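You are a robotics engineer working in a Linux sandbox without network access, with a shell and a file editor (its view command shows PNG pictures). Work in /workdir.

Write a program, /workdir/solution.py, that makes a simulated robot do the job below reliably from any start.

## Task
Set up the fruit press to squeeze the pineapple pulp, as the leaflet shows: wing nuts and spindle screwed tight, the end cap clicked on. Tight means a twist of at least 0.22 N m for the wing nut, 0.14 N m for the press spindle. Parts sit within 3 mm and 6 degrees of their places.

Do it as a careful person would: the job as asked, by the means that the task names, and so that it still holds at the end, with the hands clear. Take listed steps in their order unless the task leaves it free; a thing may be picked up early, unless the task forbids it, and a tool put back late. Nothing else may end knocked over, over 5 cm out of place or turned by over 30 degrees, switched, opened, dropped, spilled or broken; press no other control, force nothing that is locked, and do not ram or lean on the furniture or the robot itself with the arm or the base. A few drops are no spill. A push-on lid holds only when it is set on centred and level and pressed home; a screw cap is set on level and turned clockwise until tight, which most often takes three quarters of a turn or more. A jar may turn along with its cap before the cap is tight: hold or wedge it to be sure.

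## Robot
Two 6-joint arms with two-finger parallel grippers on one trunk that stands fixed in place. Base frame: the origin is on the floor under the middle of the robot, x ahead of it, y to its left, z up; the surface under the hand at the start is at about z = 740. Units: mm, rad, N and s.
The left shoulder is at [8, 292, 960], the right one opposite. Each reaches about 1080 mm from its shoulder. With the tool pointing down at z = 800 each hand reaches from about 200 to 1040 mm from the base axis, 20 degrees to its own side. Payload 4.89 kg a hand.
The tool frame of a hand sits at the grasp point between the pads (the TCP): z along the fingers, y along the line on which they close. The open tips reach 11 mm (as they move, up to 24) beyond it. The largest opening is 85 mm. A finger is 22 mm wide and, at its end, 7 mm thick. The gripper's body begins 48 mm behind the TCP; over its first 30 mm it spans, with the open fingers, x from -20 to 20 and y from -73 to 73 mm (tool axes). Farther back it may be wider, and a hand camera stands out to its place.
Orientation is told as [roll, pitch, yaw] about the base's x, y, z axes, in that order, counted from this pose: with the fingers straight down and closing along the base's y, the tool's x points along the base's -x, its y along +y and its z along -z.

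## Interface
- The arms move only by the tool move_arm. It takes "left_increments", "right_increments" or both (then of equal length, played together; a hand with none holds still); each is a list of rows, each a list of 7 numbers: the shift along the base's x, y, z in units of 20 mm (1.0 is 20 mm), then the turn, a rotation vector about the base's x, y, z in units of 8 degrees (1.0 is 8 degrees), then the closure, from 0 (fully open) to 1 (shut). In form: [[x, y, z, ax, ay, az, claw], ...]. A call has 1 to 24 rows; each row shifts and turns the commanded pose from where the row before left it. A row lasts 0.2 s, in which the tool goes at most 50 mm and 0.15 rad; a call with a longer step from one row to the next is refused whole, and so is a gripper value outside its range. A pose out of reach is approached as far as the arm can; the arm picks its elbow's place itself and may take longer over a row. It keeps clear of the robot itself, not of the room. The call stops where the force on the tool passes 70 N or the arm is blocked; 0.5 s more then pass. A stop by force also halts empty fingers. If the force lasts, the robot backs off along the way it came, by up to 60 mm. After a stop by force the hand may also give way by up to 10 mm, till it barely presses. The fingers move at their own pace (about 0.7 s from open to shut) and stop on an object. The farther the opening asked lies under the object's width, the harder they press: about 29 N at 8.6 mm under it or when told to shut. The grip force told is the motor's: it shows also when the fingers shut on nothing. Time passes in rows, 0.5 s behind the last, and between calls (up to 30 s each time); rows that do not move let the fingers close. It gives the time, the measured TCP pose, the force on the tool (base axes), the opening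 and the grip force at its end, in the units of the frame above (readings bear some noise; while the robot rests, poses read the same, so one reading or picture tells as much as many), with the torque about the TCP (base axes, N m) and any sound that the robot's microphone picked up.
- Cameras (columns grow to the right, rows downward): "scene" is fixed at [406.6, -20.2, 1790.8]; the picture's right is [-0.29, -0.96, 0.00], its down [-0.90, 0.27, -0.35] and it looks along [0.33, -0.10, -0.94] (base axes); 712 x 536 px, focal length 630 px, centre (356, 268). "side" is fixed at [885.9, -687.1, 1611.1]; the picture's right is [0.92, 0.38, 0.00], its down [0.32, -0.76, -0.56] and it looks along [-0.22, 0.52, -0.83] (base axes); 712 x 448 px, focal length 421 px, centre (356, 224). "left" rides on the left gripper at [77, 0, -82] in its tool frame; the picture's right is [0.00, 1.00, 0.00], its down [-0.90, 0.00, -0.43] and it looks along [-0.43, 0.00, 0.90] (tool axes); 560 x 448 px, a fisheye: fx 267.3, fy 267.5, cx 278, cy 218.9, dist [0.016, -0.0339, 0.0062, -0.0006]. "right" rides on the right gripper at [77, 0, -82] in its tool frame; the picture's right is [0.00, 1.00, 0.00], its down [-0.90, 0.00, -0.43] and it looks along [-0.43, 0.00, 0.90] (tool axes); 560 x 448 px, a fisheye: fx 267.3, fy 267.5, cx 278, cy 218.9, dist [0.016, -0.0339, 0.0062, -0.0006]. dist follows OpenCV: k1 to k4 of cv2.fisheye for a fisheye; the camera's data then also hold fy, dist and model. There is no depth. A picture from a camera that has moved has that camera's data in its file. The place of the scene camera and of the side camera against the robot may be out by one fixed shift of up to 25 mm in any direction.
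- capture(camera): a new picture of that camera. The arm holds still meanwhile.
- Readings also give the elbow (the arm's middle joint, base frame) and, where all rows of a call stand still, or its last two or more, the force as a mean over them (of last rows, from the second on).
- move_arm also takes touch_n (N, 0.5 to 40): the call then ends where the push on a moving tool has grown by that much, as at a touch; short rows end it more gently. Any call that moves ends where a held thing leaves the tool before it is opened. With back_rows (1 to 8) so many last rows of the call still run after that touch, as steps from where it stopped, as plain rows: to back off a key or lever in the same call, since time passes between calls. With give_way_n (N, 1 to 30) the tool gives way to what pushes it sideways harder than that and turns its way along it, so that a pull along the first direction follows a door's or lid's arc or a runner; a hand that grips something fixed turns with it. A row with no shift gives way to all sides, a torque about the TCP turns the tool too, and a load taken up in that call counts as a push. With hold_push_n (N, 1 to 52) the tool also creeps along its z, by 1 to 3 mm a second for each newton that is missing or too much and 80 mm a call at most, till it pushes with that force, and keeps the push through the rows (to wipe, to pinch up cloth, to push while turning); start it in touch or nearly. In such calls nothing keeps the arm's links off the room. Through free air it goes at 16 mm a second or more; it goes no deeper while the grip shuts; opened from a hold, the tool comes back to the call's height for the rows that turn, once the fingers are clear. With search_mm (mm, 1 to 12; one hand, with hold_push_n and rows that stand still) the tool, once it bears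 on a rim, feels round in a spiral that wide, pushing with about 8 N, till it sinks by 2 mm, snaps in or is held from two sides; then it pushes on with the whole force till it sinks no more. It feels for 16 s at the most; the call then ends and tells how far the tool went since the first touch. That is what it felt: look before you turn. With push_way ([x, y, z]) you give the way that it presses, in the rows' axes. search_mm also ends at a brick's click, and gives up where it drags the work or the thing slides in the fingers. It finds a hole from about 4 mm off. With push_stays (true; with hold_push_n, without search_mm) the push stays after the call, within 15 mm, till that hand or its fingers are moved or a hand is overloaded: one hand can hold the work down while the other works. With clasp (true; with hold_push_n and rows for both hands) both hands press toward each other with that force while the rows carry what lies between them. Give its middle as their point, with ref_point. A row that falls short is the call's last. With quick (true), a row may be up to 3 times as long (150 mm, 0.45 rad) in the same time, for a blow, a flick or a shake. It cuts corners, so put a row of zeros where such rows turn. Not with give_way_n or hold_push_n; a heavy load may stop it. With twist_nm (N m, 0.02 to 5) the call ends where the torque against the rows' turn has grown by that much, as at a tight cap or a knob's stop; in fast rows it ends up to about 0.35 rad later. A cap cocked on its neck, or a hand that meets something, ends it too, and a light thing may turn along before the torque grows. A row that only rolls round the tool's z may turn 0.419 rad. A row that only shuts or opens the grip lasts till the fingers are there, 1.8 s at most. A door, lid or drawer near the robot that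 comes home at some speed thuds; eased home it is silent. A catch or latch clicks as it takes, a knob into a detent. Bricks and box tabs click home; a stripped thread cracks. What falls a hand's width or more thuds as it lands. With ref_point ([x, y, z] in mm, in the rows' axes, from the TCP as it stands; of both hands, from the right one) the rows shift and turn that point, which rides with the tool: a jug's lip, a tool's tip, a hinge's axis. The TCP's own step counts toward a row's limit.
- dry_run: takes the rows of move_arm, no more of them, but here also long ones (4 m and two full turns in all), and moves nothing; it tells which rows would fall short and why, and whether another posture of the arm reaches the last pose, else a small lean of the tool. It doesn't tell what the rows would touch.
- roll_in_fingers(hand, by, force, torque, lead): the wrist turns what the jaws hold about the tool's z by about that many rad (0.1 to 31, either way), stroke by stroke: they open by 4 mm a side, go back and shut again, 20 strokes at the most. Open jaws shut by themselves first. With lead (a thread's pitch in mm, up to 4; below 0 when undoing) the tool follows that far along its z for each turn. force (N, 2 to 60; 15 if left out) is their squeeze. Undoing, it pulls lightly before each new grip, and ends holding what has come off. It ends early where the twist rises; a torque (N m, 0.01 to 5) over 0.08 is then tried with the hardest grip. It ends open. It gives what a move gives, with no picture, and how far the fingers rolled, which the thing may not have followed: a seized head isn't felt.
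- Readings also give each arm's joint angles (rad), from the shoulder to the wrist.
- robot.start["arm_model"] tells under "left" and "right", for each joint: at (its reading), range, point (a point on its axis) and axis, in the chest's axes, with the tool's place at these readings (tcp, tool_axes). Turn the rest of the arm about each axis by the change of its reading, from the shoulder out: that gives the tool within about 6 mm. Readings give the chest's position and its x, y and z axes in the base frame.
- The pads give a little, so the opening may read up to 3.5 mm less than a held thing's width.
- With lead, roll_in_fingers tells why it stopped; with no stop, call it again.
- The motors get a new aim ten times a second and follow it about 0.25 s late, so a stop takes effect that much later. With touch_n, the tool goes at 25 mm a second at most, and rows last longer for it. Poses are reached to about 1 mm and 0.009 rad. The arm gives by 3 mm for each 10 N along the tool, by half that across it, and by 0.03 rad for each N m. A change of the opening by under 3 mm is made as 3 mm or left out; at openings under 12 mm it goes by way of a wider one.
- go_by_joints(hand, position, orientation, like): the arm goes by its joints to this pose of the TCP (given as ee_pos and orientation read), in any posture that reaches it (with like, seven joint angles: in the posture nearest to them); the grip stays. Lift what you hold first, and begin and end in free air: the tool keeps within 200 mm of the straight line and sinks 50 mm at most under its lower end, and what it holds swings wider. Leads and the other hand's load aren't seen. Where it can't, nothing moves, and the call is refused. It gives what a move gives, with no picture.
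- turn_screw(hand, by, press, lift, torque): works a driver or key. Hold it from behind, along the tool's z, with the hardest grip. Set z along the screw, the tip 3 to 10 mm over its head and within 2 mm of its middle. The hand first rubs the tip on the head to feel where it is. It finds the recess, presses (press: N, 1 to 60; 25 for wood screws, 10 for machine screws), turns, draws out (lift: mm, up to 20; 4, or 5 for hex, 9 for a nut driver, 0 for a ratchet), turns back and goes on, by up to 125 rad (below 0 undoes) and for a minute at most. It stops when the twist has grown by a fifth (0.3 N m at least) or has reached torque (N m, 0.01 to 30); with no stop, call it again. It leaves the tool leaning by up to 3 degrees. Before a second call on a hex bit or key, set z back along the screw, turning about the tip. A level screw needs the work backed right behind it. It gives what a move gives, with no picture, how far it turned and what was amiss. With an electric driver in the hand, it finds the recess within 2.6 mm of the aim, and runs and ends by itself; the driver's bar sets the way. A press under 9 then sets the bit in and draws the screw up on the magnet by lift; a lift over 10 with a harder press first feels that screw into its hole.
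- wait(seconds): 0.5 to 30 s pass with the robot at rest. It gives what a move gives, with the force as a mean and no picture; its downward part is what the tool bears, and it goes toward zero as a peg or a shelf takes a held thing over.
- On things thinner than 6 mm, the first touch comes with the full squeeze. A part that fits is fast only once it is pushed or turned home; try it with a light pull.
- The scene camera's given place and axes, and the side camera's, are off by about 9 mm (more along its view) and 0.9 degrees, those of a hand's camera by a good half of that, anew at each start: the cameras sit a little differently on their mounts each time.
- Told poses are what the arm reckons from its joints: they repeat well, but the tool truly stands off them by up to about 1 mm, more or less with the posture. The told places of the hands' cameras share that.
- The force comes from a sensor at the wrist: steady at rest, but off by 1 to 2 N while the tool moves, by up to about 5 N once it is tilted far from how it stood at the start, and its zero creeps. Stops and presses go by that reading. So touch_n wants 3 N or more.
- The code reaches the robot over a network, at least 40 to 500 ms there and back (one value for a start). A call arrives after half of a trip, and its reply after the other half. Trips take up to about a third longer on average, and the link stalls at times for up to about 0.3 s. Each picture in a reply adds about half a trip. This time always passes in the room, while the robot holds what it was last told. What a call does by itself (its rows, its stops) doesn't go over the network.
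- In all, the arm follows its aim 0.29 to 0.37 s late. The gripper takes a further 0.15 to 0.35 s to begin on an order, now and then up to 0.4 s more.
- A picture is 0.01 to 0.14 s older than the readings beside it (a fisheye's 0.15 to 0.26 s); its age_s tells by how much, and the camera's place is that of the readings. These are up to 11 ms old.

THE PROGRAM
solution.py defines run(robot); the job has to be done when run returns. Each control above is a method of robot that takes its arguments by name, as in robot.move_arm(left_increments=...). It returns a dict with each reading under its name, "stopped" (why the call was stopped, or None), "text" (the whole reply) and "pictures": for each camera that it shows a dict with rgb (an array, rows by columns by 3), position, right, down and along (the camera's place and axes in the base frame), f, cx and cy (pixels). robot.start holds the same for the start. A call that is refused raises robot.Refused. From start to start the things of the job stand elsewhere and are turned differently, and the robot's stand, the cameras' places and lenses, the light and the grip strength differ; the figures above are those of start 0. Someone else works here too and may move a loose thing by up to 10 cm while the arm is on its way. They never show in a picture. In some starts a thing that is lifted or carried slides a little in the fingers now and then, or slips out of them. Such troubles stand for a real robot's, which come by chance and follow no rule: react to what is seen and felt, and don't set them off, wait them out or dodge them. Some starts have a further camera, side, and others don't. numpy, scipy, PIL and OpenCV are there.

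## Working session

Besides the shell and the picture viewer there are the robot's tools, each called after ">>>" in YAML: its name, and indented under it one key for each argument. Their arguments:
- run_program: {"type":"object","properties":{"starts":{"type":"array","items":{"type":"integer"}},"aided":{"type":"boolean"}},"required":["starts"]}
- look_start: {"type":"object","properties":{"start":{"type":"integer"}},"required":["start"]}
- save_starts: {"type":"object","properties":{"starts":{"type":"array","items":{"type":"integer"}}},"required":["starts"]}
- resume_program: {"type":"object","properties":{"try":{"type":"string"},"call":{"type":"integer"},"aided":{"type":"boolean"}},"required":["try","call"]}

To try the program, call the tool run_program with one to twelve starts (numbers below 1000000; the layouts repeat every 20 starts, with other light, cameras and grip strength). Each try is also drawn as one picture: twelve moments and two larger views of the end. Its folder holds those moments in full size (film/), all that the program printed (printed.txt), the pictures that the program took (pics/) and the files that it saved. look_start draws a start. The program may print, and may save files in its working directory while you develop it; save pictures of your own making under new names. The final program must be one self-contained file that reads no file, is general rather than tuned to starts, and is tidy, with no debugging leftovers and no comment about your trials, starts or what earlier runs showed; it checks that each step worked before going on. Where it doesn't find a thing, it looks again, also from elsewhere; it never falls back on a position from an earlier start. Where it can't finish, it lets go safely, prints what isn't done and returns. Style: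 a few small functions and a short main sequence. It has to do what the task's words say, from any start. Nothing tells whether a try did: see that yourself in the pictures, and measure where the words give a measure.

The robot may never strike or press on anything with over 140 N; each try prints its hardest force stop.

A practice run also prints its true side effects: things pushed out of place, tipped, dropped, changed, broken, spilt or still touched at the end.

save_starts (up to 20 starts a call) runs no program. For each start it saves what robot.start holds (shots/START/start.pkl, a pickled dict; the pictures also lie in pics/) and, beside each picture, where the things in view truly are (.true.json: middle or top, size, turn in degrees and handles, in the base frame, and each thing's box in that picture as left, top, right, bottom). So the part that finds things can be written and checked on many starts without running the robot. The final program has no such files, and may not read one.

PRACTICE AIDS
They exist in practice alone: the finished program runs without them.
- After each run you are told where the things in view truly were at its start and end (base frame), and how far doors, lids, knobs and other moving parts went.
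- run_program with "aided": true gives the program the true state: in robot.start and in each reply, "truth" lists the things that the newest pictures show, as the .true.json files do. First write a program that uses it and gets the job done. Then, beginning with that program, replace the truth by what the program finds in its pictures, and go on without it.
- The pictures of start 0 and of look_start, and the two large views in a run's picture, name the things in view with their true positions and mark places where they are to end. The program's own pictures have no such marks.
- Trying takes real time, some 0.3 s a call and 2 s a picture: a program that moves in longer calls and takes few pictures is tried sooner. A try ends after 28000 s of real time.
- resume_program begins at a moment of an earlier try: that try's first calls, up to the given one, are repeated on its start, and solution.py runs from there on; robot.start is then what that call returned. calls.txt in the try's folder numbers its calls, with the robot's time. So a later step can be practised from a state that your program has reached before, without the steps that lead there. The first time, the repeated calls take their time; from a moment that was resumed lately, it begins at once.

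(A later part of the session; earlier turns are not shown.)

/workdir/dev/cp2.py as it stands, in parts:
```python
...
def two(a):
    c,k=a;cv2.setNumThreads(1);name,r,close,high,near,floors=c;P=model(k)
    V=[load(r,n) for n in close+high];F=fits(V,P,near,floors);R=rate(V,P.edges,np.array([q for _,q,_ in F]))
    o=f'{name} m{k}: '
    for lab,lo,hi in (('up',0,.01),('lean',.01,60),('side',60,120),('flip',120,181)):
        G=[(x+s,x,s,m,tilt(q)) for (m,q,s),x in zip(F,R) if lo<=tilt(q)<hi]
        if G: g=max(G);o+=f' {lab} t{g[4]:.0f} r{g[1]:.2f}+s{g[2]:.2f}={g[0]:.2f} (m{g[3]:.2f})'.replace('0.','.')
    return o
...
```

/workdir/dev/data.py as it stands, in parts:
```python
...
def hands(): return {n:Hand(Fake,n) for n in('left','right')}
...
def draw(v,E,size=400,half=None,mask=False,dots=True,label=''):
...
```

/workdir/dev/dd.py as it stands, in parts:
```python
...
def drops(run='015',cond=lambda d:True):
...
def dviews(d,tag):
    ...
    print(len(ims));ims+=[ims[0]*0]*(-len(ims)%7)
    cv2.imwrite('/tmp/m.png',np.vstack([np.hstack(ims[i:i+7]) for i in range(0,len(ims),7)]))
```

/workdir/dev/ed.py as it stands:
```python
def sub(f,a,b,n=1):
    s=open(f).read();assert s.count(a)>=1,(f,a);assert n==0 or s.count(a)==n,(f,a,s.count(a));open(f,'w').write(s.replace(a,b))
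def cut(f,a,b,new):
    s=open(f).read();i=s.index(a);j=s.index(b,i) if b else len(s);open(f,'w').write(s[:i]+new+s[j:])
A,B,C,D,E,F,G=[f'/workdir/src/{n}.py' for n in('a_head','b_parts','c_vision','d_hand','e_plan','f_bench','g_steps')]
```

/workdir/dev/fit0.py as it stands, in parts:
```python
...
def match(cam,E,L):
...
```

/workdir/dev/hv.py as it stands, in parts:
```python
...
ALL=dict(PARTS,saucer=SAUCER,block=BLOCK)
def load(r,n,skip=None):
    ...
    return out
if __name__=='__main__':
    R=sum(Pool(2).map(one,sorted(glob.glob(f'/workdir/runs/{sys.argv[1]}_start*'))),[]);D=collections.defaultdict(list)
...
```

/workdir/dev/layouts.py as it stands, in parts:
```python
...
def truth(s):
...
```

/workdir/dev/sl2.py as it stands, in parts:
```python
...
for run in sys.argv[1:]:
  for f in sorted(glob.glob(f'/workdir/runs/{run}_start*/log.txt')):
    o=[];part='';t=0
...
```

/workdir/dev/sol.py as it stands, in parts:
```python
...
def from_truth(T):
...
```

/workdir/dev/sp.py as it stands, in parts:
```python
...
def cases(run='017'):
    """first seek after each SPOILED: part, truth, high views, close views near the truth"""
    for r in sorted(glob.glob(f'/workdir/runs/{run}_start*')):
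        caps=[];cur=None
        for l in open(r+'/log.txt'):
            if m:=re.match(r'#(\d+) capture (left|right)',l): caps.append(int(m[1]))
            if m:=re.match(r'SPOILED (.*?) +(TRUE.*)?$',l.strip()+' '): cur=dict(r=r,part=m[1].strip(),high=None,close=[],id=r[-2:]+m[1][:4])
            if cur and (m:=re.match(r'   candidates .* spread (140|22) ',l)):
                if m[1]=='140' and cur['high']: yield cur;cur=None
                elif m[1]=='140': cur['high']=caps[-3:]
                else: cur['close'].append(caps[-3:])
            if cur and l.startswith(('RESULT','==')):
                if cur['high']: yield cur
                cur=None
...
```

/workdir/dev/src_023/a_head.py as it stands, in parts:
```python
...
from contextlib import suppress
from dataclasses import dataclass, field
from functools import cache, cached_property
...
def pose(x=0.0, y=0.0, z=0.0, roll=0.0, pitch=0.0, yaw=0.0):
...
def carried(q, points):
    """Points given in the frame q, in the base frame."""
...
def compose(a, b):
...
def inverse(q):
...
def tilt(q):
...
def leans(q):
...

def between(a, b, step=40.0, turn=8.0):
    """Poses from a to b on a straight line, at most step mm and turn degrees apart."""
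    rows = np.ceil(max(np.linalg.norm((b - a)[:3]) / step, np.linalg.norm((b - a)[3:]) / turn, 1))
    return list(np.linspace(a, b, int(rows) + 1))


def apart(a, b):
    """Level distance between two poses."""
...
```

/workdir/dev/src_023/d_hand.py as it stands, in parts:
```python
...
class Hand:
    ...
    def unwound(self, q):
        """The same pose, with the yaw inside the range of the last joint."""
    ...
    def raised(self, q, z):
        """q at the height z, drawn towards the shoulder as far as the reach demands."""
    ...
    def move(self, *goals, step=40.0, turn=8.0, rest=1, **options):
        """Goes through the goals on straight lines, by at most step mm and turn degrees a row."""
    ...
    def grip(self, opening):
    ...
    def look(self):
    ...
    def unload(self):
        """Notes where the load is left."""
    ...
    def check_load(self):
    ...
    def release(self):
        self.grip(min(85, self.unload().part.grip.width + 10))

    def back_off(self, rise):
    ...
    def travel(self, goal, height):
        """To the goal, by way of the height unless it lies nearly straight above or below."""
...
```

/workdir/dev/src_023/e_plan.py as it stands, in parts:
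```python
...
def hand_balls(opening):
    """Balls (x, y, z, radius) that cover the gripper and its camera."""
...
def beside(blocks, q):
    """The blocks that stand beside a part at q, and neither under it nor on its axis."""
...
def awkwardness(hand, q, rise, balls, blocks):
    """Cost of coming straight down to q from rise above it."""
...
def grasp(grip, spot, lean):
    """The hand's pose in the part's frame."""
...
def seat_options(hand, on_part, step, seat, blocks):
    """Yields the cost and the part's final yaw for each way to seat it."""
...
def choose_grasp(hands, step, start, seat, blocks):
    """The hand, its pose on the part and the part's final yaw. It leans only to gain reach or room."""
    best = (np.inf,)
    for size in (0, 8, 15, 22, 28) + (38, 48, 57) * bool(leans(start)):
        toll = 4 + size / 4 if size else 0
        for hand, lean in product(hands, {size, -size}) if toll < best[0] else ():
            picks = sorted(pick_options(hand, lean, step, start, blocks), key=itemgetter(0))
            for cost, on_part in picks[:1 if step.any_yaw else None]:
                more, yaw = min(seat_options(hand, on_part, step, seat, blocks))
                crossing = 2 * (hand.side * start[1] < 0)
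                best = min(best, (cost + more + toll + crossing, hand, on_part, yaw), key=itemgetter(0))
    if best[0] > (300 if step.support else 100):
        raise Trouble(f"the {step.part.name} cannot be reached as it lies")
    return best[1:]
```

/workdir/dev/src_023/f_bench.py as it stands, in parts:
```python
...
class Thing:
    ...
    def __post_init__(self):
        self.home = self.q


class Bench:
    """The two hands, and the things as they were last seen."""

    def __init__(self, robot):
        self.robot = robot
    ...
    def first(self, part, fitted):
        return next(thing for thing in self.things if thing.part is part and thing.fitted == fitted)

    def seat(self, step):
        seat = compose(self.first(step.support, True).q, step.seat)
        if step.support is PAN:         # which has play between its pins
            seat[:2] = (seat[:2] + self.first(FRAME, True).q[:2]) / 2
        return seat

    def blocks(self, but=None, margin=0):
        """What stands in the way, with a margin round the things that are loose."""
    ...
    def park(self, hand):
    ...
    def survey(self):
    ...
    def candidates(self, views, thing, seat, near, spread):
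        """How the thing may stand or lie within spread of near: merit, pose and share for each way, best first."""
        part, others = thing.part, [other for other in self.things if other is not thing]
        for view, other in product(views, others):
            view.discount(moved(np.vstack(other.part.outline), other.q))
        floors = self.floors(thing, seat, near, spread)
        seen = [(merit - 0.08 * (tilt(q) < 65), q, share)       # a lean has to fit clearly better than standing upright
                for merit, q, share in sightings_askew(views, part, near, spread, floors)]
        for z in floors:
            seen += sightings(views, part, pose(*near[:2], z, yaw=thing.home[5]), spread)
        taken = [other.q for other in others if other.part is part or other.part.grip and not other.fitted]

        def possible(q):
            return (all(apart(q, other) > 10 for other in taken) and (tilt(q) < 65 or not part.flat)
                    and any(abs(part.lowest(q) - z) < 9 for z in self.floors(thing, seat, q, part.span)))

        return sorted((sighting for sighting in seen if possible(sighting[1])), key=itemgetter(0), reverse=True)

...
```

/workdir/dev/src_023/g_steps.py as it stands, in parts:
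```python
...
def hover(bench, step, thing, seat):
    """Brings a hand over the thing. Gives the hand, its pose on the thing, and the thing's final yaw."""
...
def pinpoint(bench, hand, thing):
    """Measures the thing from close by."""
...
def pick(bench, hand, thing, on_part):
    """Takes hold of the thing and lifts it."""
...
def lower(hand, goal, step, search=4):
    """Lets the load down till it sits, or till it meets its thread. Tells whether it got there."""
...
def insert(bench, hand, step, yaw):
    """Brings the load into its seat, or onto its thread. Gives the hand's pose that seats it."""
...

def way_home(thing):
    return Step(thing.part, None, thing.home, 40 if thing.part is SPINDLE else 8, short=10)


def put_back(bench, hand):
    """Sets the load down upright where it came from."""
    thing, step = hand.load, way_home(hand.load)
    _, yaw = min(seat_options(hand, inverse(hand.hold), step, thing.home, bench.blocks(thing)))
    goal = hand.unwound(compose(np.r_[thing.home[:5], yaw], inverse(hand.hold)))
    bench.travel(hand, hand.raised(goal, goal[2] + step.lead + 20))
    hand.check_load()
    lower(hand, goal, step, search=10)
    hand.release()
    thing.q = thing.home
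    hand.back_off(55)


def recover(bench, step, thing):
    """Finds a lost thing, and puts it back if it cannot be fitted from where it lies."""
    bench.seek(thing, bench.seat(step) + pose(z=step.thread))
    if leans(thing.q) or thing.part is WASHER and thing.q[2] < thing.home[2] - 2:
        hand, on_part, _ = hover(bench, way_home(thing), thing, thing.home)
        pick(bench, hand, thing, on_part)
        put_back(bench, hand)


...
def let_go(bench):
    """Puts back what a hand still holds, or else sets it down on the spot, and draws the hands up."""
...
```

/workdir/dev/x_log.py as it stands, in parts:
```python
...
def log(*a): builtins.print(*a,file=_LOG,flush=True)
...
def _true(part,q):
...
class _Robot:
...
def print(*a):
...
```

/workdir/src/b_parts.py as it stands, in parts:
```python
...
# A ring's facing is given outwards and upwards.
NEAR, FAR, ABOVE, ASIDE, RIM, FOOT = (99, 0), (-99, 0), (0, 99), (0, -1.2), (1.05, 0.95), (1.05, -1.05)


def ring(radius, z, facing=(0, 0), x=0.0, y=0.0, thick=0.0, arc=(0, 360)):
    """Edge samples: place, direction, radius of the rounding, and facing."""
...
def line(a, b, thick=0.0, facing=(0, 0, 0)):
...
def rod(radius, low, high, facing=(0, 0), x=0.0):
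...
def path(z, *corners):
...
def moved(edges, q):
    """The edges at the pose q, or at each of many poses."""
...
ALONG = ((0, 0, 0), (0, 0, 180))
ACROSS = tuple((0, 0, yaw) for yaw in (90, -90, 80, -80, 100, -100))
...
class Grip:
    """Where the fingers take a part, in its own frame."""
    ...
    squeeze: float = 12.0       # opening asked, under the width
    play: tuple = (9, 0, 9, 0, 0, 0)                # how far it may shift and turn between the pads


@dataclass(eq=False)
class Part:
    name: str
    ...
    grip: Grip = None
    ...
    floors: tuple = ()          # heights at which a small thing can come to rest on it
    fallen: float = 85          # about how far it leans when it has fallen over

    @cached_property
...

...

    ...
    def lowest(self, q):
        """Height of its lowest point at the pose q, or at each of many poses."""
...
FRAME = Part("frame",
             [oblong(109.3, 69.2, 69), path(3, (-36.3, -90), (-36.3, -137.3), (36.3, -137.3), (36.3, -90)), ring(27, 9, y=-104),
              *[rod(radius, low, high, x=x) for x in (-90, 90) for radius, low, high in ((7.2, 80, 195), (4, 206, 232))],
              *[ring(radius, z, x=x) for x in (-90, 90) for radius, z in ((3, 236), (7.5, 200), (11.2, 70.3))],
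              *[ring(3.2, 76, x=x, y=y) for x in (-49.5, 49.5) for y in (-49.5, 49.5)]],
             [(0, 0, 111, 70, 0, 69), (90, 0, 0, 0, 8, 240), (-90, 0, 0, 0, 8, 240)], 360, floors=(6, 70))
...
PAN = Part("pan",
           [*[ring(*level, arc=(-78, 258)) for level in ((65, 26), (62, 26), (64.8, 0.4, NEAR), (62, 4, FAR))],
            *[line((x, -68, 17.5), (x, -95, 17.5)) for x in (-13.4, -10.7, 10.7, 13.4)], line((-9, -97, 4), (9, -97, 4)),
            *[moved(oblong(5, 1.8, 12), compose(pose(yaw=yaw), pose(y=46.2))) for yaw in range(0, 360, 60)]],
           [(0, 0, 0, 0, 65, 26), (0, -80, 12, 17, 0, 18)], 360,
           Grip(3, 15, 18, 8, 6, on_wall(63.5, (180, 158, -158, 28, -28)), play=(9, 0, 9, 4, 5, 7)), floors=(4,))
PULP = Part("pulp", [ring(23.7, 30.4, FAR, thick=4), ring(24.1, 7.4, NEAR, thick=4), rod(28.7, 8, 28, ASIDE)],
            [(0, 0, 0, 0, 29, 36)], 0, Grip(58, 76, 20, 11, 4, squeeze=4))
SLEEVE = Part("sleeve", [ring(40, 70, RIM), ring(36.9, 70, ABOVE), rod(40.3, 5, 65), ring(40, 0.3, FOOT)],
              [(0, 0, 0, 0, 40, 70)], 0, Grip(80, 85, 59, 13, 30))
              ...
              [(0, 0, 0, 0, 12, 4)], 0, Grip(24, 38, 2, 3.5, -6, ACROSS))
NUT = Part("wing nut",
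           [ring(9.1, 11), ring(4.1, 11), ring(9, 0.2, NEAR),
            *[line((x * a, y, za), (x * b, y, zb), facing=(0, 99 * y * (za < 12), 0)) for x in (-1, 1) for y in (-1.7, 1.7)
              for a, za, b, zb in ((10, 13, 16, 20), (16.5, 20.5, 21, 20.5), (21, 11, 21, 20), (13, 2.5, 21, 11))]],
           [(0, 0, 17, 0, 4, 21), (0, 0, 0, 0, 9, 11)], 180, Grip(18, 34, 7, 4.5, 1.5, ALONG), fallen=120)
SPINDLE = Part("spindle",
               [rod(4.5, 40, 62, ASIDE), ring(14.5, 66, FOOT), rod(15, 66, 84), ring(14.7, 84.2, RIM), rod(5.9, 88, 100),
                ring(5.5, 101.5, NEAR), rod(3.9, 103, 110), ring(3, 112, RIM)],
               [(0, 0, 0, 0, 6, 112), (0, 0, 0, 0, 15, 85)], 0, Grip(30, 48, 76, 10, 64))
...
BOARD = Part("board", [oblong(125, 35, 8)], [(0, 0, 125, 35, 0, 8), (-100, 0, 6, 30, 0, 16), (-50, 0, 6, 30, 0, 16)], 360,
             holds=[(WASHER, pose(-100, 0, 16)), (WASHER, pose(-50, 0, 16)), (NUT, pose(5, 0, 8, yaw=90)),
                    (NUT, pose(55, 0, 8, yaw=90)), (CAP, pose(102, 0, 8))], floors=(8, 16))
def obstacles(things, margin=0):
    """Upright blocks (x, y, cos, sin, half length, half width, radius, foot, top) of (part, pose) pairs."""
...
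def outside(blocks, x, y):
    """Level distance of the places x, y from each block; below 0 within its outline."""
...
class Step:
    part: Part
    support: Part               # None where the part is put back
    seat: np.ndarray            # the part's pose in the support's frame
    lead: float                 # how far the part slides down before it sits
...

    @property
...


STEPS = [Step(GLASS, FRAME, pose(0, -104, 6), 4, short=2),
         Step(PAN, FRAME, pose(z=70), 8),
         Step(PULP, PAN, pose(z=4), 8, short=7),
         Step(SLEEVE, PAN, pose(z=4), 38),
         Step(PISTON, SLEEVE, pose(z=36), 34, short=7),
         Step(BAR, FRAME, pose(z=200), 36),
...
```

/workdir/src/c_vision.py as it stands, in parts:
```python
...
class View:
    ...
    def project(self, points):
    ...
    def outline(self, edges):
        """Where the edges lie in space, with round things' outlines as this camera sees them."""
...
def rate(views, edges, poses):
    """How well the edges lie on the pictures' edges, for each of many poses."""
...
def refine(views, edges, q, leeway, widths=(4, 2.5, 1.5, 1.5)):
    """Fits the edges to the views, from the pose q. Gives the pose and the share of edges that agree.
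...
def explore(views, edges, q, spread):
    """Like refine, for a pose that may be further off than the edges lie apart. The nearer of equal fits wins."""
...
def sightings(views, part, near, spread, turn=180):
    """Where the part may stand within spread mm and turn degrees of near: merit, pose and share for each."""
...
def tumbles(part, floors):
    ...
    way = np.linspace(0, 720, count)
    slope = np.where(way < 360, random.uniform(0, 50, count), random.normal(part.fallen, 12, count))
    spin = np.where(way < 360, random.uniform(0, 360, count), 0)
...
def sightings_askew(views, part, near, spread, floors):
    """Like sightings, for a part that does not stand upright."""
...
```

```bash
cd /workdir/dev && cat > nf.py <<'E'
from dd import *
from hv import load
from multiprocessing import Pool
import sys
WINGS=NUT.outline[3:]
def model(k):
    E={0:NUT.outline[:3],
       1:[ring(9.1,11,RIM),ring(4.1,11,ABOVE),ring(9,.2,FOOT),ring(4.1,0,(0,-99))],
       2:[ring(9.1,11,RIM),ring(4.1,11,ABOVE),ring(9,.2,NEAR),ring(4.1,0,(0,-99)),ring(9,0,(0,-99))]}[k]
    return Part('wing nut',E+WINGS,NUT.blocks,180,NUT.grip,fallen=120)
def cases():
    for d in drops(cond=lambda d:d['true']['name']=='wing nut'):
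        yield d['f'][9:-4]+f" T{d['true']['tilt']}",dviews(d,'close'),dviews(d,'around'),np.array(d['true']['centre'])
    r='/workdir/runs/019_start58';yield '58',[load(r,n) for n in(216,221,225)],[load(r,n) for n in(207,209,211)],np.array([635,-397,756.])
CS=list(cases())
def one(a):
    i,k=a;cv2.setNumThreads(1);name,C,H,c=CS[i];P=model(k);near=pose(*c[:2]+(5,-4));V=C+H
    F=[(m-.08*(tilt(q)<65),q,s) for m,q,s in sightings_askew(V,P,near,22,[740,748])]
    for z in(740,748): F+=sightings(V,P,pose(*near[:2],z),22)
    o=f'{name:16s} m{k}'
    for lab,lo,hi in(('up',0,.01),('lean',.01,65),('side',65,181)):
        G=[f for f in F if lo<=tilt(f[1])<hi]
        if G: m,q,s=max(G,key=lambda f:f[0]);o+=f' | {lab} t{tilt(q):.0f} {m:.2f}/{s:.2f}'.replace('0.','.')
    m,q,s=max(F,key=lambda f:f[0]);o+=f' || {q.round(1)} low {P.lowest(q):.1f}'
    return o,np.hstack([draw(v,moved(P.edges,q),220,label=f'{name} m{k}') for v in C[:1]])
if __name__=='__main__':
    np.set_printoptions(suppress=True);I=[i for i,c in enumerate(CS) if not c[0].endswith('T0')]+[i for i,c in enumerate(CS) if c[0].endswith('T0')][:int(sys.argv[2])];ks=list(map(int,sys.argv[1]))
    R=Pool(2).map(one,[(i,k) for k in ks for i in I])
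    for o,_ in R: print(o)
    cv2.imwrite('/tmp/m.png',np.vstack([np.hstack([im for _,im in R[j*len(I):j*len(I)+7]]) for j in range(len(ks))]))
E
export OMP_NUM_THREADS=1; time python3 nf.py 02 2
```

```text
0/d_09 T43       m0 | up t0 .61/.39 | lean t45 .97/.70 | side t136 .70/.44 || [ 582.6 -400.5  745.9  -28.2   36.6  -30.3] low 739.4
1/d_09 T125      m0 | up t0 .62/.35 | lean t13 .64/.39 | side t116 .75/.41 || [ 588.3 -384.1  761.4  116.6   -9.2   31.1] low 747.8
10/d_09 T127     m0 | up t0 .63/.35 | lean t2 .66/.43 | side t118 .82/.44 || [ 439.5 -337.   759.6  117.8    3.3   58.8] low 746.6
13/d_09 T90      m0 | up t0 .58/.35 | lean t28 .67/.45 | side t85 .82/.46 || [ 500.4 -368.7  756.    84.7  -12.7   78.6] low 747.4
3/d_08 T125      m0 | up t0 .58/.33 | lean t54 .73/.49 | side t87 .81/.51 || [ 557.4 -324.1  749.9   86.6    3.4   85.2] low 740.9
5/d_08 T125      m0 | up t0 .60/.33 | lean t42 .66/.37 | side t110 .88/.40 || [ 572.1 -401.   756.3  110.3   -6.4   11.1] low 744.3
58               m0 | up t0 .39/.24 | lean t52 .42/.26 | side t92 .86/.52 || [ 649.7 -409.2  755.7   91.8    7.2 -179. ] low 746.4
0/d_08 T0        m0 | up t0 1.12/.69 | lean t1 1.04/.71 | side t101 .69/.40 || [ 542.9 -390.6  748.     0.     0.     5.7] low 748.0
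1/d_08 T0        m0 | up t0 1.16/.72 | lean t5 1.07/.71 | side t87 .91/.52 || [ 601.8 -163.2  740.     0.     0.    54.6] low 740.0
0/d_09 T43       m2 | up t0 .51/.35 | lean t45 .92/.70 | side t101 .69/.37 || [ 582.6 -400.6  745.9  -28.2   36.5  -30.3] low 739.7
1/d_09 T125      m2 | up t0 .62/.35 | lean t7 .63/.36 | side t123 1.01/.61 || [ 593.5 -391.9  760.5  123.1    0.6   55.3] low 747.2
10/d_09 T127     m2 | up t0 .61/.35 | lean t7 .65/.41 | side t122 .97/.58 || [ 438.9 -337.6  761.4  122.7    5.6   60.4] low 747.2
13/d_09 T90      m2 | up t0 .64/.33 | lean t28 .77/.45 | side t92 .84/.47 || [ 507.4 -397.9  758.2   91.9   23.3  110.9] low 747.8
3/d_08 T125      m2 | up t0 .57/.30 | lean t55 .73/.47 | side t116 .97/.57 || [ 575.8 -318.2  753.1  115.9    8.8   51.8] low 739.8
5/d_08 T125      m2 | up t0 .58/.32 | lean t45 .69/.43 | side t123 1.01/.52 || [ 573.  -401.6  761.2  122.7    3.3   12.6] low 747.7
58               m2 | up t0 .43/.25 | lean t29 .46/.28 | side t97 .77/.44 || [ 610.5 -402.2  741.8   98.7  -32.6   88.9] low 726.7
0/d_08 T0        m2 | up t0 1.11/.69 | lean t1 1.02/.70 | side t176 .87/.59 || [ 542.9 -390.6  748.     0.     0.     5.6] low 748.0
1/d_08 T0        m2 | up t0 1.16/.72 | lean t4 1.07/.71 | side t91 .93/.52 || [ 601.8 -163.2  740.     0.     0.    54.6] low 740.0
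real	2m51.675s
user	5m24.596s
sys	0m2.710s
```

View /tmp/m.png

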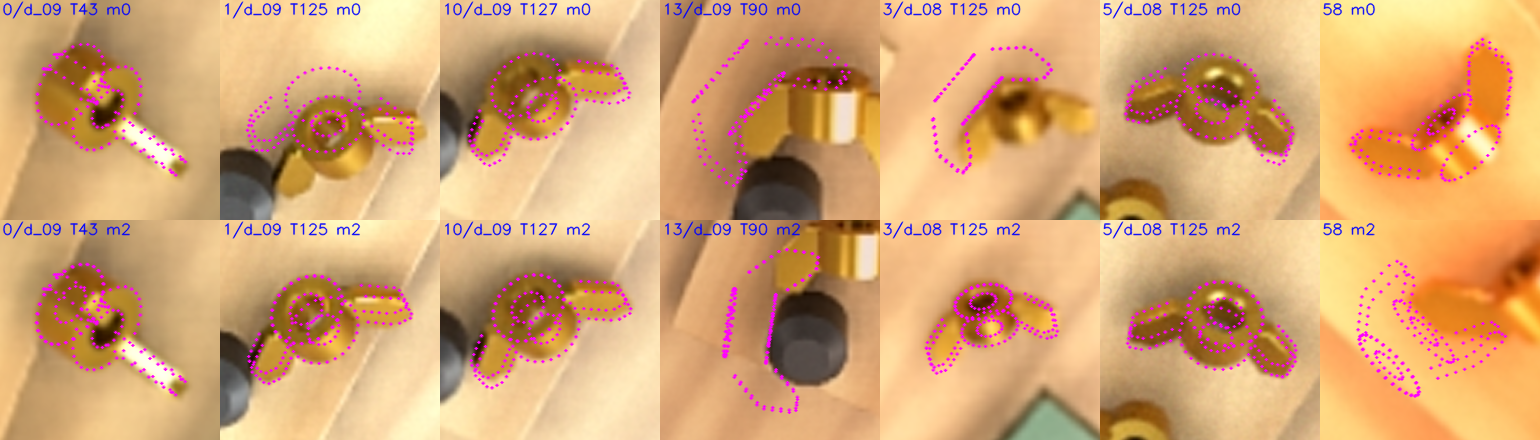

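```bash
cd /workdir && diff -r src dev/src_023 | grep -c '^[<>]'; cmp solution.py dev/solution_023.py && echo "solution.py is still the run-023 program"
```

```text
10
solution.py is still the run-023 program
```

```bash
cd /workdir && python3 - <<'E'
import sys;sys.path.insert(0,'dev')
from ed import *
sub(B,"""    fallen: float = 85          # about how far it leans when it has fallen over
""","""    rests: tuple = (73, 85, 97)     # how far it may lean when it has fallen over
""")
sub(B,"fallen=120)","rests=(90, 125))")
sub(B,"""           [ring(9.1, 11), ring(4.1, 11), ring(9, 0.2, NEAR),
""","""           [ring(9.1, 11, RIM), ring(4.1, 11, ABOVE), ring(9, 0.2, FOOT), ring(4.1, 0, BELOW),
""")
sub(B,"""NEAR, FAR, ABOVE, ASIDE, RIM, FOOT = (99, 0), (-99, 0), (0, 99), (0, -1.2), (1.05, 0.95), (1.05, -1.05)
""","""NEAR, FAR, ABOVE, BELOW = (99, 0), (-99, 0), (0, 99), (0, -99)
ASIDE, RIM, FOOT = (0, -1.2), (1.05, 0.95), (1.05, -1.05)
""")
sub(C,"random.normal(part.fallen, 12, count))","random.normal(random.choice(part.rests, count), 5))")
E
cd dev; cat > nf.py <<'E'
from dd import *
from hv import load,ALL
from multiprocessing import Pool
import sys
WINGS=NUT.outline[4:]
def model(k):
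    E={1:NUT.outline[:4],
       2:[ring(9.1,11,RIM),ring(4.1,11,ABOVE),ring(9,.2,NEAR),ring(4.1,0,BELOW),ring(9,0,BELOW)]}[k]
    return Part('wing nut',E+WINGS,NUT.blocks,180,NUT.grip,rests=NUT.rests)
def cases():
    for d in drops(cond=lambda d:d['true']['name']=='wing nut'):
        C,H=dviews(d,'close'),dviews(d,'around');c=np.array(d['true']['centre'])
        yield d['f'][9:-4]+f" T{d['true']['tilt']}",C,H,c,d['T']
    r='/workdir/runs/019_start58';H=[load(r,n) for n in(207,209,211)]
    d=pickle.load(open(r+'/e_207.pkl','rb'))
    yield '58',[load(r,n) for n in(216,221,225)],H,np.array([650,-402,756.]),[(ALL[t[0]],t[1]) for t in d['things'] if not t[3]]
CS=list(cases())
def one(a):
    i,k=a;cv2.setNumThreads(1);name,C,H,c,T=CS[i];P=model(k);near=pose(*c[:2]+(5,-4));b=Bench(Fake);th=Thing(P,pose(*c[:2]+(25,-30),748))
    b.things=[Thing(p,q) for p,q in T if not(p is NUT and apart(q,c)<8)]+[th];seat=pose(0,0,962)
    A=b.candidates(H,th,seat,th.q,140);U=[]
    for s in A:
        if all(apart(compose(s[1],P.middle),compose(u[1],P.middle))>20 for u in U): U.append(s)
    o=f'{name:14s} m{k} rank {[j for j,s in enumerate(U) if apart(compose(s[1],P.middle),c)<20][:1]}'
    F=b.candidates(C+H,th,seat,near,22)
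    for lab,lo,hi in(('up',0,.01),('lean',.01,65),('side',65,181)):
        G=[f for f in F if lo<=tilt(f[1])<hi]
        if G: m,q,s=max(G,key=lambda f:f[0]);o+=f' | {lab} t{tilt(q):.0f} {m:.2f}/{s:.2f}'.replace('0.','.')
    m,q,s=max(F,key=lambda f:f[0]);o+=f' || {q.round(1)} low {P.lowest(q):.1f}'
    return o,np.hstack([draw(v,moved(P.edges,q),220,label=f'{name} m{k}') for v in C[:1]])
if __name__=='__main__':
    np.set_printoptions(suppress=True);I=[i for i,c in enumerate(CS) if not c[0].endswith('T0')]+[i for i,c in enumerate(CS) if c[0].endswith('T0')][:int(sys.argv[2])];ks=list(map(int,sys.argv[1]))
    R=Pool(2).map(one,[(i,k) for k in ks for i in I],1)
    for o,_ in R: print(o)
    cv2.imwrite('/tmp/m.png',np.vstack([np.hstack([im for _,im in R[j*len(I):j*len(I)+7]]) for j in range(len(ks))]))
E
export OMP_NUM_THREADS=1; time timeout 570 python3 nf.py 12 1
```

```text
0/d_09 T43     m1 rank [1] | up t0 .50/.31 | lean t45 .89/.71 | side t90 .58/.32 || [ 582.6 -400.6  746.1  -28.4   36.3  -30. ] low 739.9
1/d_09 T125    m1 rank [2] | up t0 .65/.39 | lean t15 .63/.43 | side t123 .93/.60 || [ 593.4 -391.9  760.7  123.3    0.2   55.2] low 747.3
10/d_09 T127   m1 rank [0] | up t0 .56/.34 | lean t11 .63/.44 | side t87 .73/.37 || [ 433.9 -334.7  756.5   87.3   -3.7   46.8] low 747.6
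13/d_09 T90    m1 rank [0] | up t0 .50/.33 | lean t65 .54/.36 | side t94 .89/.50 || [ 501.8 -372.8  771.1   94.1   10.1   88.9] low 761.3
3/d_08 T125    m1 rank [2] | up t0 .59/.37 | lean t54 .68/.47 | side t115 .94/.56 || [ 575.8 -318.2  753.   115.4    8.7   51.7] low 739.9
5/d_08 T125    m1 rank [0] | up t0 .58/.32 | lean t37 .65/.43 | side t121 1.02/.53 || [ 573.1 -401.5  760.5  121.1    4.    12.2] low 747.2
58             m1 rank [2] | up t0 .46/.28 | lean t61 .46/.29 | side t91 .81/.51 || [ 649.9 -409.   756.4   91.4    7.6 -178.7] low 747.1
0/d_08 T0      m1 rank [0] | up t0 1.13/.70 | lean t1 1.05/.70 | side t89 .61/.32 || [ 542.9 -390.6  748.     0.     0.     5.6] low 748.0
0/d_09 T43     m2 rank [1] | up t0 .52/.33 | lean t45 .90/.71 | side t91 .62/.33 || [ 582.6 -400.6  746.   -28.1   36.4  -30. ] low 739.8
1/d_09 T125    m2 rank [3] | up t0 .60/.34 | lean t19 .66/.44 | side t122 .92/.57 || [ 593.5 -391.9  760.5  121.6    2.9   55.9] low 747.1
10/d_09 T127   m2 rank [1] | up t0 .54/.29 | lean t10 .64/.44 | side t124 .98/.59 || [ 438.8 -337.5  761.7  124.2    0.8   61.9] low 748.3
13/d_09 T90    m2 rank [0] | up t0 .50/.35 | lean t65 .52/.36 | side t89 .93/.55 || [ 499.3 -374.9  750.7   88.8   -4.7   93. ] low 741.7
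3/d_08 T125    m2 rank [2] | up t0 .57/.30 | lean t32 .73/.48 | side t115 .98/.56 || [ 575.8 -318.3  753.5  115.7    8.9   51.6] low 740.3
5/d_08 T125    m2 rank [0] | up t0 .57/.36 | lean t38 .64/.41 | side t122 1.00/.51 || [ 573.  -401.6  761.1  122.4    3.6   12.5] low 747.6
58             m2 rank [1] | up t0 .46/.27 | lean t57 .47/.30 | side t90 .76/.52 || [ 650.  -408.8  756.5   90.5    9.1 -178.4] low 747.4
0/d_08 T0      m2 rank [1] | up t0 1.11/.69 | lean t1 1.03/.70 | side t90 .68/.36 || [ 542.9 -390.6  748.     0.     0.     5.6] low 748.0
real	6m0.300s
user	11m41.854s
sys	0m5.583s
```

```bash
cd /workdir/dev && cat > nf2.py <<'E'
from nf import *
def rect(v,q,y,k=7):
    xs,zs=np.arange(-27,27,1/k),np.arange(27,-7,-1/k);X,Z=np.meshgrid(xs,zs)
    P=carried(q,np.dstack([X,X*0+y,Z]));im=cv2.remap(v.picture['rgb'][...,::-1].copy(),v.project(P).astype(np.float32),None,cv2.INTER_CUBIC)
    for x in range(-25,26,5):
        for z in range(-5,26,5): cv2.circle(im,(int((x+27)*k),int((27-z)*k)),1,(255,0,0),-1)
    for e in NUT.edges:
        if abs(e[1]-y)<.3: cv2.circle(im,(int((e[0]+27)*k),int((27-e[2])*k)),1,(255,0,255),-1)
    return im
if __name__=='__main__':
    rows=[];np.set_printoptions(suppress=True,precision=1)
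    for name,C,H,c,T in CS:
        if name=='58' or 'T90' in name:
            fits=[explore(C,NUT.edges,compose(pose(*c[:2],757,90,0,yaw),-NUT.middle),(4,4,2,5,5,15)) for yaw in ([180] if name=='58' else range(0,360,45))]
            q,s=max(fits,key=lambda f:f[1]);print(name,q,s);rows.append(np.hstack([rect(v,q,1.7) for v in (C*2)[:3]]))
    cv2.imwrite('/tmp/m.png',np.vstack(rows))
E
export OMP_NUM_THREADS=1; python3 nf2.py; grep -h -A12 '"wing nut"' ../shots/0/*.true.json 2>/dev/null | tr -d ' \n' | cut -c1-300
```

```text
13/d_09 T90 [ 521.  -359.7  754.3   89.6  -13.4   35.4] 0.3870967741935484
58 [ 650.  -408.7  756.6   91.3   -1.8  178.6] 0.4430769230769231
```

View /tmp/m.png

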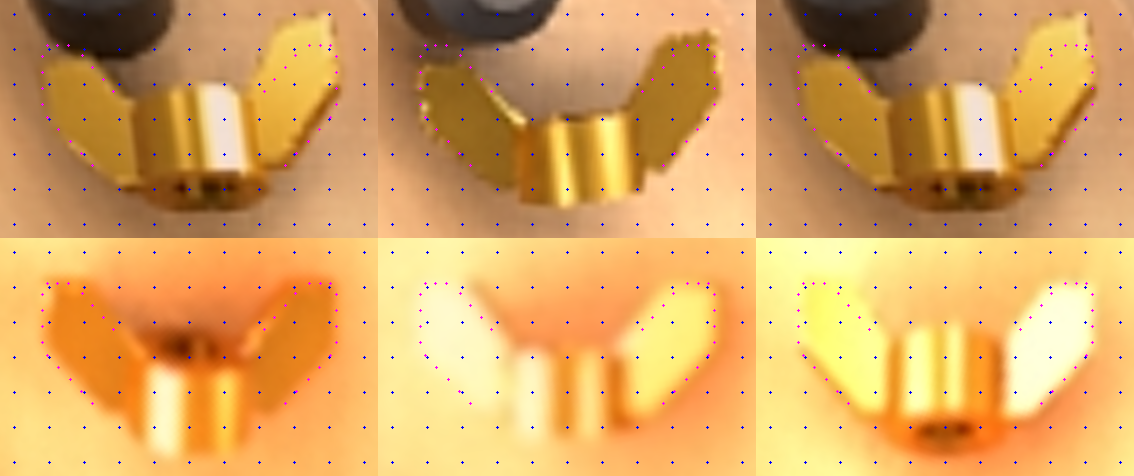

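```bash
cd /workdir/dev && cat > nf3.py <<'E'
from nf import *
import re
OLD=((10,13,16,20),(16.5,20.5,21,20.5),(21,11,21,20),(13,2.5,21,11))
NEW=((10,13,15,20),(15.5,20.5,19.5,20.5),(20,20,21,14),(12,2.5,20.8,12.5))
def wings(L,soft): return [line((x*a,y,za),(x*b,y,zb),facing=(0,(99 if za<12 else soft)*y/1.7,0)) for x in(-1,1) for y in(-1.7,1.7) for a,za,b,zb in L]
HUB=[ring(9.1,11,RIM),ring(4.1,11,ABOVE),ring(9,.2,NEAR),ring(4.1,0,BELOW),ring(9,0,BELOW)]
HUB1=[ring(9.1,11,RIM),ring(4.1,11,ABOVE),ring(9,.2,FOOT),ring(4.1,0,BELOW)]
HUB3=[ring(9.1,11,(2,1.6)),ring(4.1,11,ABOVE),ring(9,.2,(2,-1.6)),ring(4.1,0,BELOW)]
M={'orig':[ring(9.1,11),ring(4.1,11),ring(9,.2,NEAR)]+wings(OLD,0),'h2old':HUB+wings(OLD,0),'h2new':HUB+wings(NEW,0),'h2new1.5':HUB+wings(NEW,1.5),'h2new2':HUB+wings(NEW,2.2),'h1new1.5':HUB1+wings(NEW,1.5),
   'h3new1.5':HUB3+wings(NEW,1.5),'h3rod':HUB3+wings(NEW,1.5)+[rod(8.9,2,10,(0,-2))]}
Q={'1/d_09 T125':pose(593.4,-391.9,760.7,125,0,55.2),'10/d_09 T127':pose(438.8,-337.5,761.7,126,0,61.9),'13/d_09 T90':pose(522,-360,756,90,-8,43),'3/d_08 T125':pose(576,-318.3,753.5,125,0,51.6),'5/d_08 T125':pose(573,-401.6,761.1,125,0,12.5),'58':pose(650,-408.8,756.6,90,3,180)}
def ups():
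    for r in sorted(glob.glob('/workdir/runs/022_start*')):
        n=0
        for l in open(r+'/log.txt'):
            if m:=re.match(r'#(\d+) capture (left|right)',l): n=int(m[1])
            if m:=re.match(r'   locate wing nut in 1 spread 8 shares \[(.*?)\] \[(.*?)\]',l):
                x,y,z,yaw=map(float,m[2].split());yield load(r,n),pose(x,y,z,yaw=yaw)
def one(k):
    cv2.setNumThreads(1);E=np.vstack(M[k]);o=f'{k:9s}'
    for name,C,H,c,T in CS:
        if name in Q:
            q,s=refine(C+H,E,Q[name],(3,3,3,5,5,5),(2.5,1.5,1.5));o+=f' {s:.2f}/{rate(C+H,E,q[None])[0]:.2f}({q[3]:.0f},{q[4]:.0f})'.replace('0.','.')
    U=np.array([(s,apart(q,q0),abs(q[5]-q0[5])) for v,q0 in ups() for q,s in [refine([v],E,q0+pose(1,-1,yaw=2),(3,3,0,0,0,3))]])
    return o+f' | up n{len(U)} share med {np.median(U[:,0]):.2f} min {U[:,0].min():.2f} shift max {U[:,1].max():.1f} yaw {U[:,2].max():.1f}'
if __name__=='__main__':
    for o in Pool(2).imap(one,M): print(o)
E
export OMP_NUM_THREADS=1; time python3 nf3.py
```

```text
orig      .44/.33(119,2) .46/.33(123,1) .35/.19(85,-0) .48/.25(114,8) .39/.32(122,4) .51/.31(92,7) | up n25 share med 0.74 min 0.64 shift max 0.1 yaw 1.3
h2old     .61/.51(123,0) .58/.50(124,1) .44/.25(88,5) .56/.45(116,8) .50/.44(123,3) .52/.37(91,7) | up n25 share med 0.74 min 0.64 shift max 0.1 yaw 1.3
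h2new     .59/.50(123,-0) .61/.51(124,1) .48/.31(86,-4) .58/.47(116,0) .55/.45(124,1) .57/.42(90,1) | up n25 share med 0.75 min 0.65 shift max 0.2 yaw 1.5
h2new1.5  .64/.50(124,0) .63/.54(124,2) .50/.30(87,-5) .63/.46(120,2) .57/.44(124,1) .56/.40(91,1) | up n25 share med 0.75 min 0.65 shift max 0.2 yaw 1.5
h2new2    .66/.52(124,-0) .68/.55(125,1) .50/.30(87,-5) .63/.46(120,2) .60/.43(125,1) .56/.40(91,1) | up n25 share med 0.75 min 0.65 shift max 0.2 yaw 1.5
h1new1.5  .64/.54(123,0) .65/.56(125,1) .43/.17(85,7) .69/.49(123,0) .58/.49(125,1) .54/.38(91,2) | up n25 share med 0.76 min 0.65 shift max 0.2 yaw 1.5
h3new1.5  .65/.55(123,0) .67/.57(125,2) .45/.22(83,3) .69/.51(123,0) .61/.54(123,1) .57/.40(90,1) | up n25 share med 0.73 min 0.61 shift max 0.2 yaw 1.5
h3rod     .66/.54(123,0) .66/.56(125,2) .48/.32(88,-4) .70/.52(123,0) .59/.50(124,1) .55/.39(89,1) | up n25 share med 0.73 min 0.61 shift max 0.2 yaw 1.5
real	0m12.931s
user	0m22.536s
sys	0m1.238s
```

```bash
cd /workdir && python3 - <<'E'
import sys;sys.path.insert(0,'dev')
from ed import *
cut(B,'NUT = Part("wing nut"','SPINDLE = Part(','''NUT = Part("wing nut",
           [ring(9.1, 11, RIM), ring(4.1, 11, ABOVE), ring(9, 0.2, FOOT), ring(4.1, 0, BELOW), rod(8.9, 2, 10, (0, -2)),
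            *[line((x * a, y, za), (x * b, y, zb), facing=(0, y * (99 if za < 12 else 1.3), 0))
              for a, za, b, zb in ((10, 13, 15, 20), (15.5, 20.5, 19.5, 20.5), (20, 20, 21, 14), (12, 2.5, 20.8, 12.5))
              for x in (-1, 1) for y in (-1.7, 1.7)]],
           [(0, 0, 17, 0, 4, 21), (0, 0, 0, 0, 9, 11)], 180, Grip(18, 34, 7, 4.5, 1.5, ALONG), rests=(90, 125))
FALLEN_NUT = replace(NUT, grip=Grip(42, 54, 7.5, 3, None, ACROSS[:2], leans=(78, 90)))        # taken by its wing tips
''')
sub(A,"from dataclasses import dataclass, field","from dataclasses import dataclass, field, replace")
sub(B,"""    play: tuple = (9, 0, 9, 0, 0, 0)                # how far it may shift and turn between the pads
""","""    play: tuple = (9, 0, 9, 0, 0, 0)                # how far it may shift and turn between the pads
    leans: tuple = (0, 8, 15, 22, 28, 38, 48, 57)   # of the hand against the part; past 30 only if the part is not upright
""")
sub(B,"Grip(42, 54, 7.5, 3, None,","Grip(42, 54, 7.5, 3, -99,")
sub(E,"""    for size in (0, 8, 15, 22, 28) + (38, 48, 57) * bool(leans(start)):
""","""    for size in (size for size in step.part.grip.leans if size < 30 or leans(start)):
""")
sub(B,"""         Step(PULP, PAN, pose(z=4), 8, short=7),
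         Step(SLEEVE, PAN, pose(z=4), 38),
""","""         Step(PULP, FRAME, pose(z=74), 8, short=7),
         Step(SLEEVE, FRAME, pose(z=74), 38),
""")
sub(F,"""        if step.support is PAN:         # which has play between its pins
""","""        if step.support is SLEEVE:      # which leaves some play, and may itself stand a little off
""")
sub(F,"""    part: Part
    q: np.ndarray
""","""    kind: Part
    q: np.ndarray
""")
sub(F,"""        self.home = self.q

""","""        self.home = self.q

    @property
    def part(self):
        return FALLEN_NUT if self.kind is NUT and fallen(self.q) else self.kind

""")
sub(F,"thing.part is part and thing.fitted == fitted","thing.kind is part and thing.fitted == fitted")
sub(F,"part, others = thing.part, [other","part, others = thing.kind, [other")
sub(F,"if other.part is part or other.part.grip","if other.kind is part or other.part.grip")
sub(F,"(merit - 0.08 * (tilt(q) < 65), q, share)       #","(merit - 0.08 * (not fallen(q)), q, share)      #")
sub(F,"(tilt(q) < 65 or not part.flat)","not (fallen(q) and part.flat)")
sub(A,"""def between(""","""def fallen(q):
    return tilt(q) > 65


def between(""")
sub(D,"""        self.grip(min(85, self.unload().part.grip.width + 10))
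""","""        width = self.load.part.grip.width
        self.unload()
        self.grip(min(85, width + 10))
""")
cut(G,"def way_home(","def recover(",'''def way_home(thing):
    """A fallen nut cannot be turned all the way up: it is set down at a slant from which it tips upright."""
    slant = pose(z=5, roll=33) * (thing.part is FALLEN_NUT)
    return Step(thing.part, None, thing.home + slant, 40 if thing.part is SPINDLE else 8, short=10)


def put_back(bench, hand):
    """Sets the load down upright where it came from."""
    thing, step = hand.load, way_home(hand.load)
    _, yaw = min(seat_options(hand, inverse(hand.hold), step, step.seat, bench.blocks(thing)))
    goal = hand.unwound(compose(np.r_[step.seat[:5], yaw], inverse(hand.hold)))
    bench.travel(hand, hand.raised(goal, goal[2] + step.lead + 20))
    hand.check_load()
    lower(hand, goal, step, search=10)
    hand.release()
    thing.q = thing.home
    hand.back_off(55)


''')
sub(G,"""        hand, on_part, _ = hover(bench, way_home(thing), thing, thing.home)
""","""        back = way_home(thing)
        hand, on_part, _ = hover(bench, back, thing, back.seat)
""")
E
cd dev; cat > t4.py <<'E'
from data import *
from layouts import truth
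from multiprocessing import Pool
import sol
def one(s):
    T=[Thing(p,q,p is FRAME) for p,q in from_truth(truth(s))];b=Bench(Fake);b.things=T;o='';rng=np.random.default_rng(s)
    for st in STEPS[:8]:
        t=b.first(st.part,False);t.q=b.seat(st);t.fitted=True
    t=b.first(NUT,False);n=0
    for k in range(12):
        while True:
            xy=t.home[:2]+rng.normal(0,18,2);roll=rng.choice([90,126,126]);q=compose(pose(*xy,0,roll,rng.uniform(-12,12)*(roll==90),rng.uniform(0,360)),-NUT.middle)
            board=b.first(BOARD,False);q[2]+=(748 if outside(obstacles([(BOARD,board.q)]),*xy)[0]<0 else 740)-NUT.lowest(q)
            B=b.blocks(t);B=B[B[:,8]>749];P=moved(NUT.edges,q)
            if outside(B,P[:,:1],P[:,1:2]).min()>0: break
        t.q=q;st=way_home(t)
        try: h,g,y=choose_grasp(b.hands,st,q,st.seat,b.blocks(t));o+=f' {roll}:{tilt(compose(q,g)):.0f}/{tilt(compose(np.r_[st.seat[:5],y],g)):.0f}';n+=1
        except Trouble: o+=f' {roll}:--'
    return f'{s:2d} {n:2d}{o}'
if __name__=='__main__':
    for o in Pool(2).imap(one,range(0,20,2)): print(o,flush=True)
E
export OMP_NUM_THREADS=1; python3 - <<'E'
from sol import *
np.set_printoptions(precision=1,suppress=True)
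for lean in(78,90,-90): print(grasp(FALLEN_NUT.grip,(0,0,90),lean))
E
time python3 t4.py
```

```text
[ -0.  -19.3  11.6  -0.  -78.   90. ]
[ -0.  -19.8   7.5  90.  -90.    0. ]
[  0.   19.8   7.5 -90.   90.    0. ]
 0 12 90:17/45 90:13/45 126:48/45 90:15/45 126:48/45 90:12/45 126:48/45 126:48/45 90:12/45 126:36/57 126:36/57 126:48/45
 2 12 126:48/45 126:48/45 90:12/45 90:16/45 90:12/45 126:48/45 90:12/45 126:48/45 126:48/45 90:15/45 90:15/45 126:36/57
 4 12 126:48/45 126:36/57 90:12/45 90:16/45 126:48/45 90:12/45 90:13/45 90:14/45 126:48/45 126:48/45 126:48/45 126:48/45
 6 11 126:48/45 126:48/45 126:48/45 126:48/45 126:48/45 126:48/45 126:48/45 126:36/57 126:-- 126:48/45 90:14/45 126:48/45
 8 12 90:12/45 126:48/45 90:13/45 90:15/45 126:36/57 126:36/57 126:48/45 126:48/45 90:12/45 90:12/45 90:16/45 90:12/45<string>:734: UserWarning: Gimbal lock detected. Setting third angle to zero since it is not possible to uniquely determine all angles.
<string>:734: UserWarning: Gimbal lock detected. Setting third angle to zero since it is not possible to uniquely determine all angles.
<string>:760: UserWarning: Gimbal lock detected. Setting third angle to zero since it is not possible to uniquely determine all angles.
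<string>:734: UserWarning: Gimbal lock detected. Setting third angle to zero since it is not possible to uniquely determine all angles.
<string>:760: UserWarning: Gimbal lock detected. Setting third angle to zero since it is not possible to uniquely determine all angles.

real	0m3.551s
user	0m6.419s
sys	0m0.094s
```

```bash
cd /workdir && sed -i 's/leans=(78, 90))/leans=(78, 88))/' src/b_parts.py && cat > dev/x_nut.py <<'E'


# ================= development: lay nuts on their side on purpose, then recover them (practice only)
_SPOILER=replace(NUT,grip=Grip(42,54,13,5,1.5,ACROSS[:2]))
def _seat(s,step): return compose(s.first(FRAME,True).q,step.seat)
Bench.seat=_seat
def _spoil(bench,thing,rng,roll):
    hand=bench.hands[1];blocks=bench.blocks(thing);balls=hand_balls(54);board=bench.first(BOARD,False);best=(1e9,)
    for _ in range(600):
        xy=thing.home[:2]+rng.normal(0,1,2)*(22,10);lean=rng.choice([48,54,60]);g=grasp(_SPOILER.grip,(0,0,rng.choice([90,-90])),rng.choice([1,-1])*lean)
        o=outside(obstacles([(BOARD,board.q)]),*xy)[0]
        if -14<o<14: continue
        q=compose(pose(*xy,0,roll*rng.choice([1,-1]),0,rng.uniform(0,360)),-NUT.middle);q[2]+=(748 if o<0 else 740)-NUT.lowest(q)+3
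        P=moved(NUT.edges,q)
        if outside(blocks[blocks[:,8]>749],P[:,:1],P[:,1:2]).min()<3 or tilt(compose(q,g))>63: continue
        a,b=hand.unwound(compose(thing.q,g)),hand.unwound(compose(q,g))
        cost=awkwardness(hand,a,45,balls,beside(blocks,thing.q))+awkwardness(hand,b,45,balls,blocks[blocks[:,8]>749])
        if cost<best[0]: best=cost,g,a,b
        if cost<70: break
    if best[0]>120: log('NOSPOT',best[0]);return False
    _,g,a,b=best;thing.kind=_SPOILER;hand.asked=54
    try:
        bench.travel(hand,hand.raised(a,a[2]+58));pick(bench,hand,thing,g)
        bench.travel(hand,hand.raised(b,b[2]+30));hand.move(b,step=4,touch_n=4);hand.release();hand.back_off(60)
    finally: let_go(bench);thing.kind=NUT;thing.lost=True
    return True
def _drops(robot):
    bench=Bench(robot);bench.survey();rng=np.random.default_rng(int(bench.things[0].q[0]*10));step=STEPS[8];hand=bench.hands[1]
    nuts=[t for t in bench.things if t.kind is NUT]
    for thing,roll in zip(nuts+nuts,(118,88,92,118)):
        out=None
        if thing.lost: continue
        try:
            if not _spoil(bench,thing,rng,roll): continue
        except Trouble as why: log('TROUBLE',why)
        bench.look(hand);was=_true(NUT,thing.q);log('SPOILED wing nut',was);whys=[]
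        for n in range(3):
            try:
                if thing.lost: recover(bench,step,thing)
                h,on_part,yaw=hover(bench,step,thing,bench.seat(step));pinpoint(bench,h,thing);out='ok'+_true(NUT,thing.q)[-6:];break
            except Trouble as why:
                whys.append(str(why)[:60]);log('WHY',why,_true(NUT,thing.q));let_go(bench)
                if not isinstance(why,Setback): break
        let_go(bench);log('RESULT',was[-7:],out,whys);builtins.print('RESULT',was[-7:],out,whys)
    for hand in bench.hands: bench.park(hand)
def run(robot):
    try: _drops(_Robot(robot))
    except Exception: log(traceback.format_exc());builtins.print(traceback.format_exc()[-600:])
E
./build.sh dev/x_log.py dev/x_nut.py && python3 -c "import solution" && cd dev && sed -i 's/^WINGS=.*/WINGS=NUT.outline[5:]/; s/^def model(k):/def model(k):\n    if k==0: return NUT/' nf.py && export OMP_NUM_THREADS=1 && time timeout 570 python3 nf.py 0 3
```

```text
0/d_09 T43     m0 rank [1] | up t0 .47/.29 | lean t45 .88/.68 | side t136 .88/.66 || [ 590.2 -399.   754.   137.7  -13.5  -90.7] low 734.1
1/d_09 T125    m0 rank [0] | up t0 .55/.32 | lean t26 .69/.48 | side t123 1.04/.70 || [ 593.2 -391.8  761.1  123.3    0.    55.4] low 747.8
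10/d_09 T127   m0 rank [0] | up t0 .59/.36 | lean t13 .59/.42 | side t125 1.04/.69 || [ 438.7 -337.6  761.6  125.2   -0.3   61.5] low 748.1
13/d_09 T90    m0 rank [0] | up t0 .50/.34 | lean t49 .49/.32 | side t90 .88/.55 || [ 522.2 -358.   757.1   89.9  -15.    27. ] low 748.1
3/d_08 T125    m0 rank [0] | up t0 .54/.31 | lean t36 .75/.53 | side t123 1.09/.70 || [ 575.2 -318.8  754.6  122.8    0.2   52.6] low 741.3
5/d_08 T125    m0 rank [0] | up t0 .59/.35 | lean t38 .63/.40 | side t125 1.11/.62 || [ 573.  -401.5  761.7  125.     1.    10.8] low 748.2
58             m0 rank [0] | up t0 .44/.27 | lean t36 .45/.29 | side t91 .86/.53 || [ 650.  -409.   757.2   91.2    1.4 -180. ] low 748.1
0/d_08 T0      m0 rank [0] | up t0 1.14/.70 | lean t1 1.08/.72 | side t92 .67/.37 || [ 542.9 -390.6  748.     0.     0.     5.9] low 748.0
1/d_08 T0      m0 rank [0] | up t0 1.16/.71 | lean t5 1.08/.71 | side t93 .85/.49 || [ 601.7 -163.3  740.     0.     0.    54.9] low 740.0
10/d_08 T0     m0 rank [0] | up t0 1.09/.68 | lean t2 1.00/.68 | side t88 .68/.39 || [ 418.2 -268.2  748.     0.     0.     3.8] low 748.0
real	3m44.780s
user	7m14.258s
sys	0m3.470s
```

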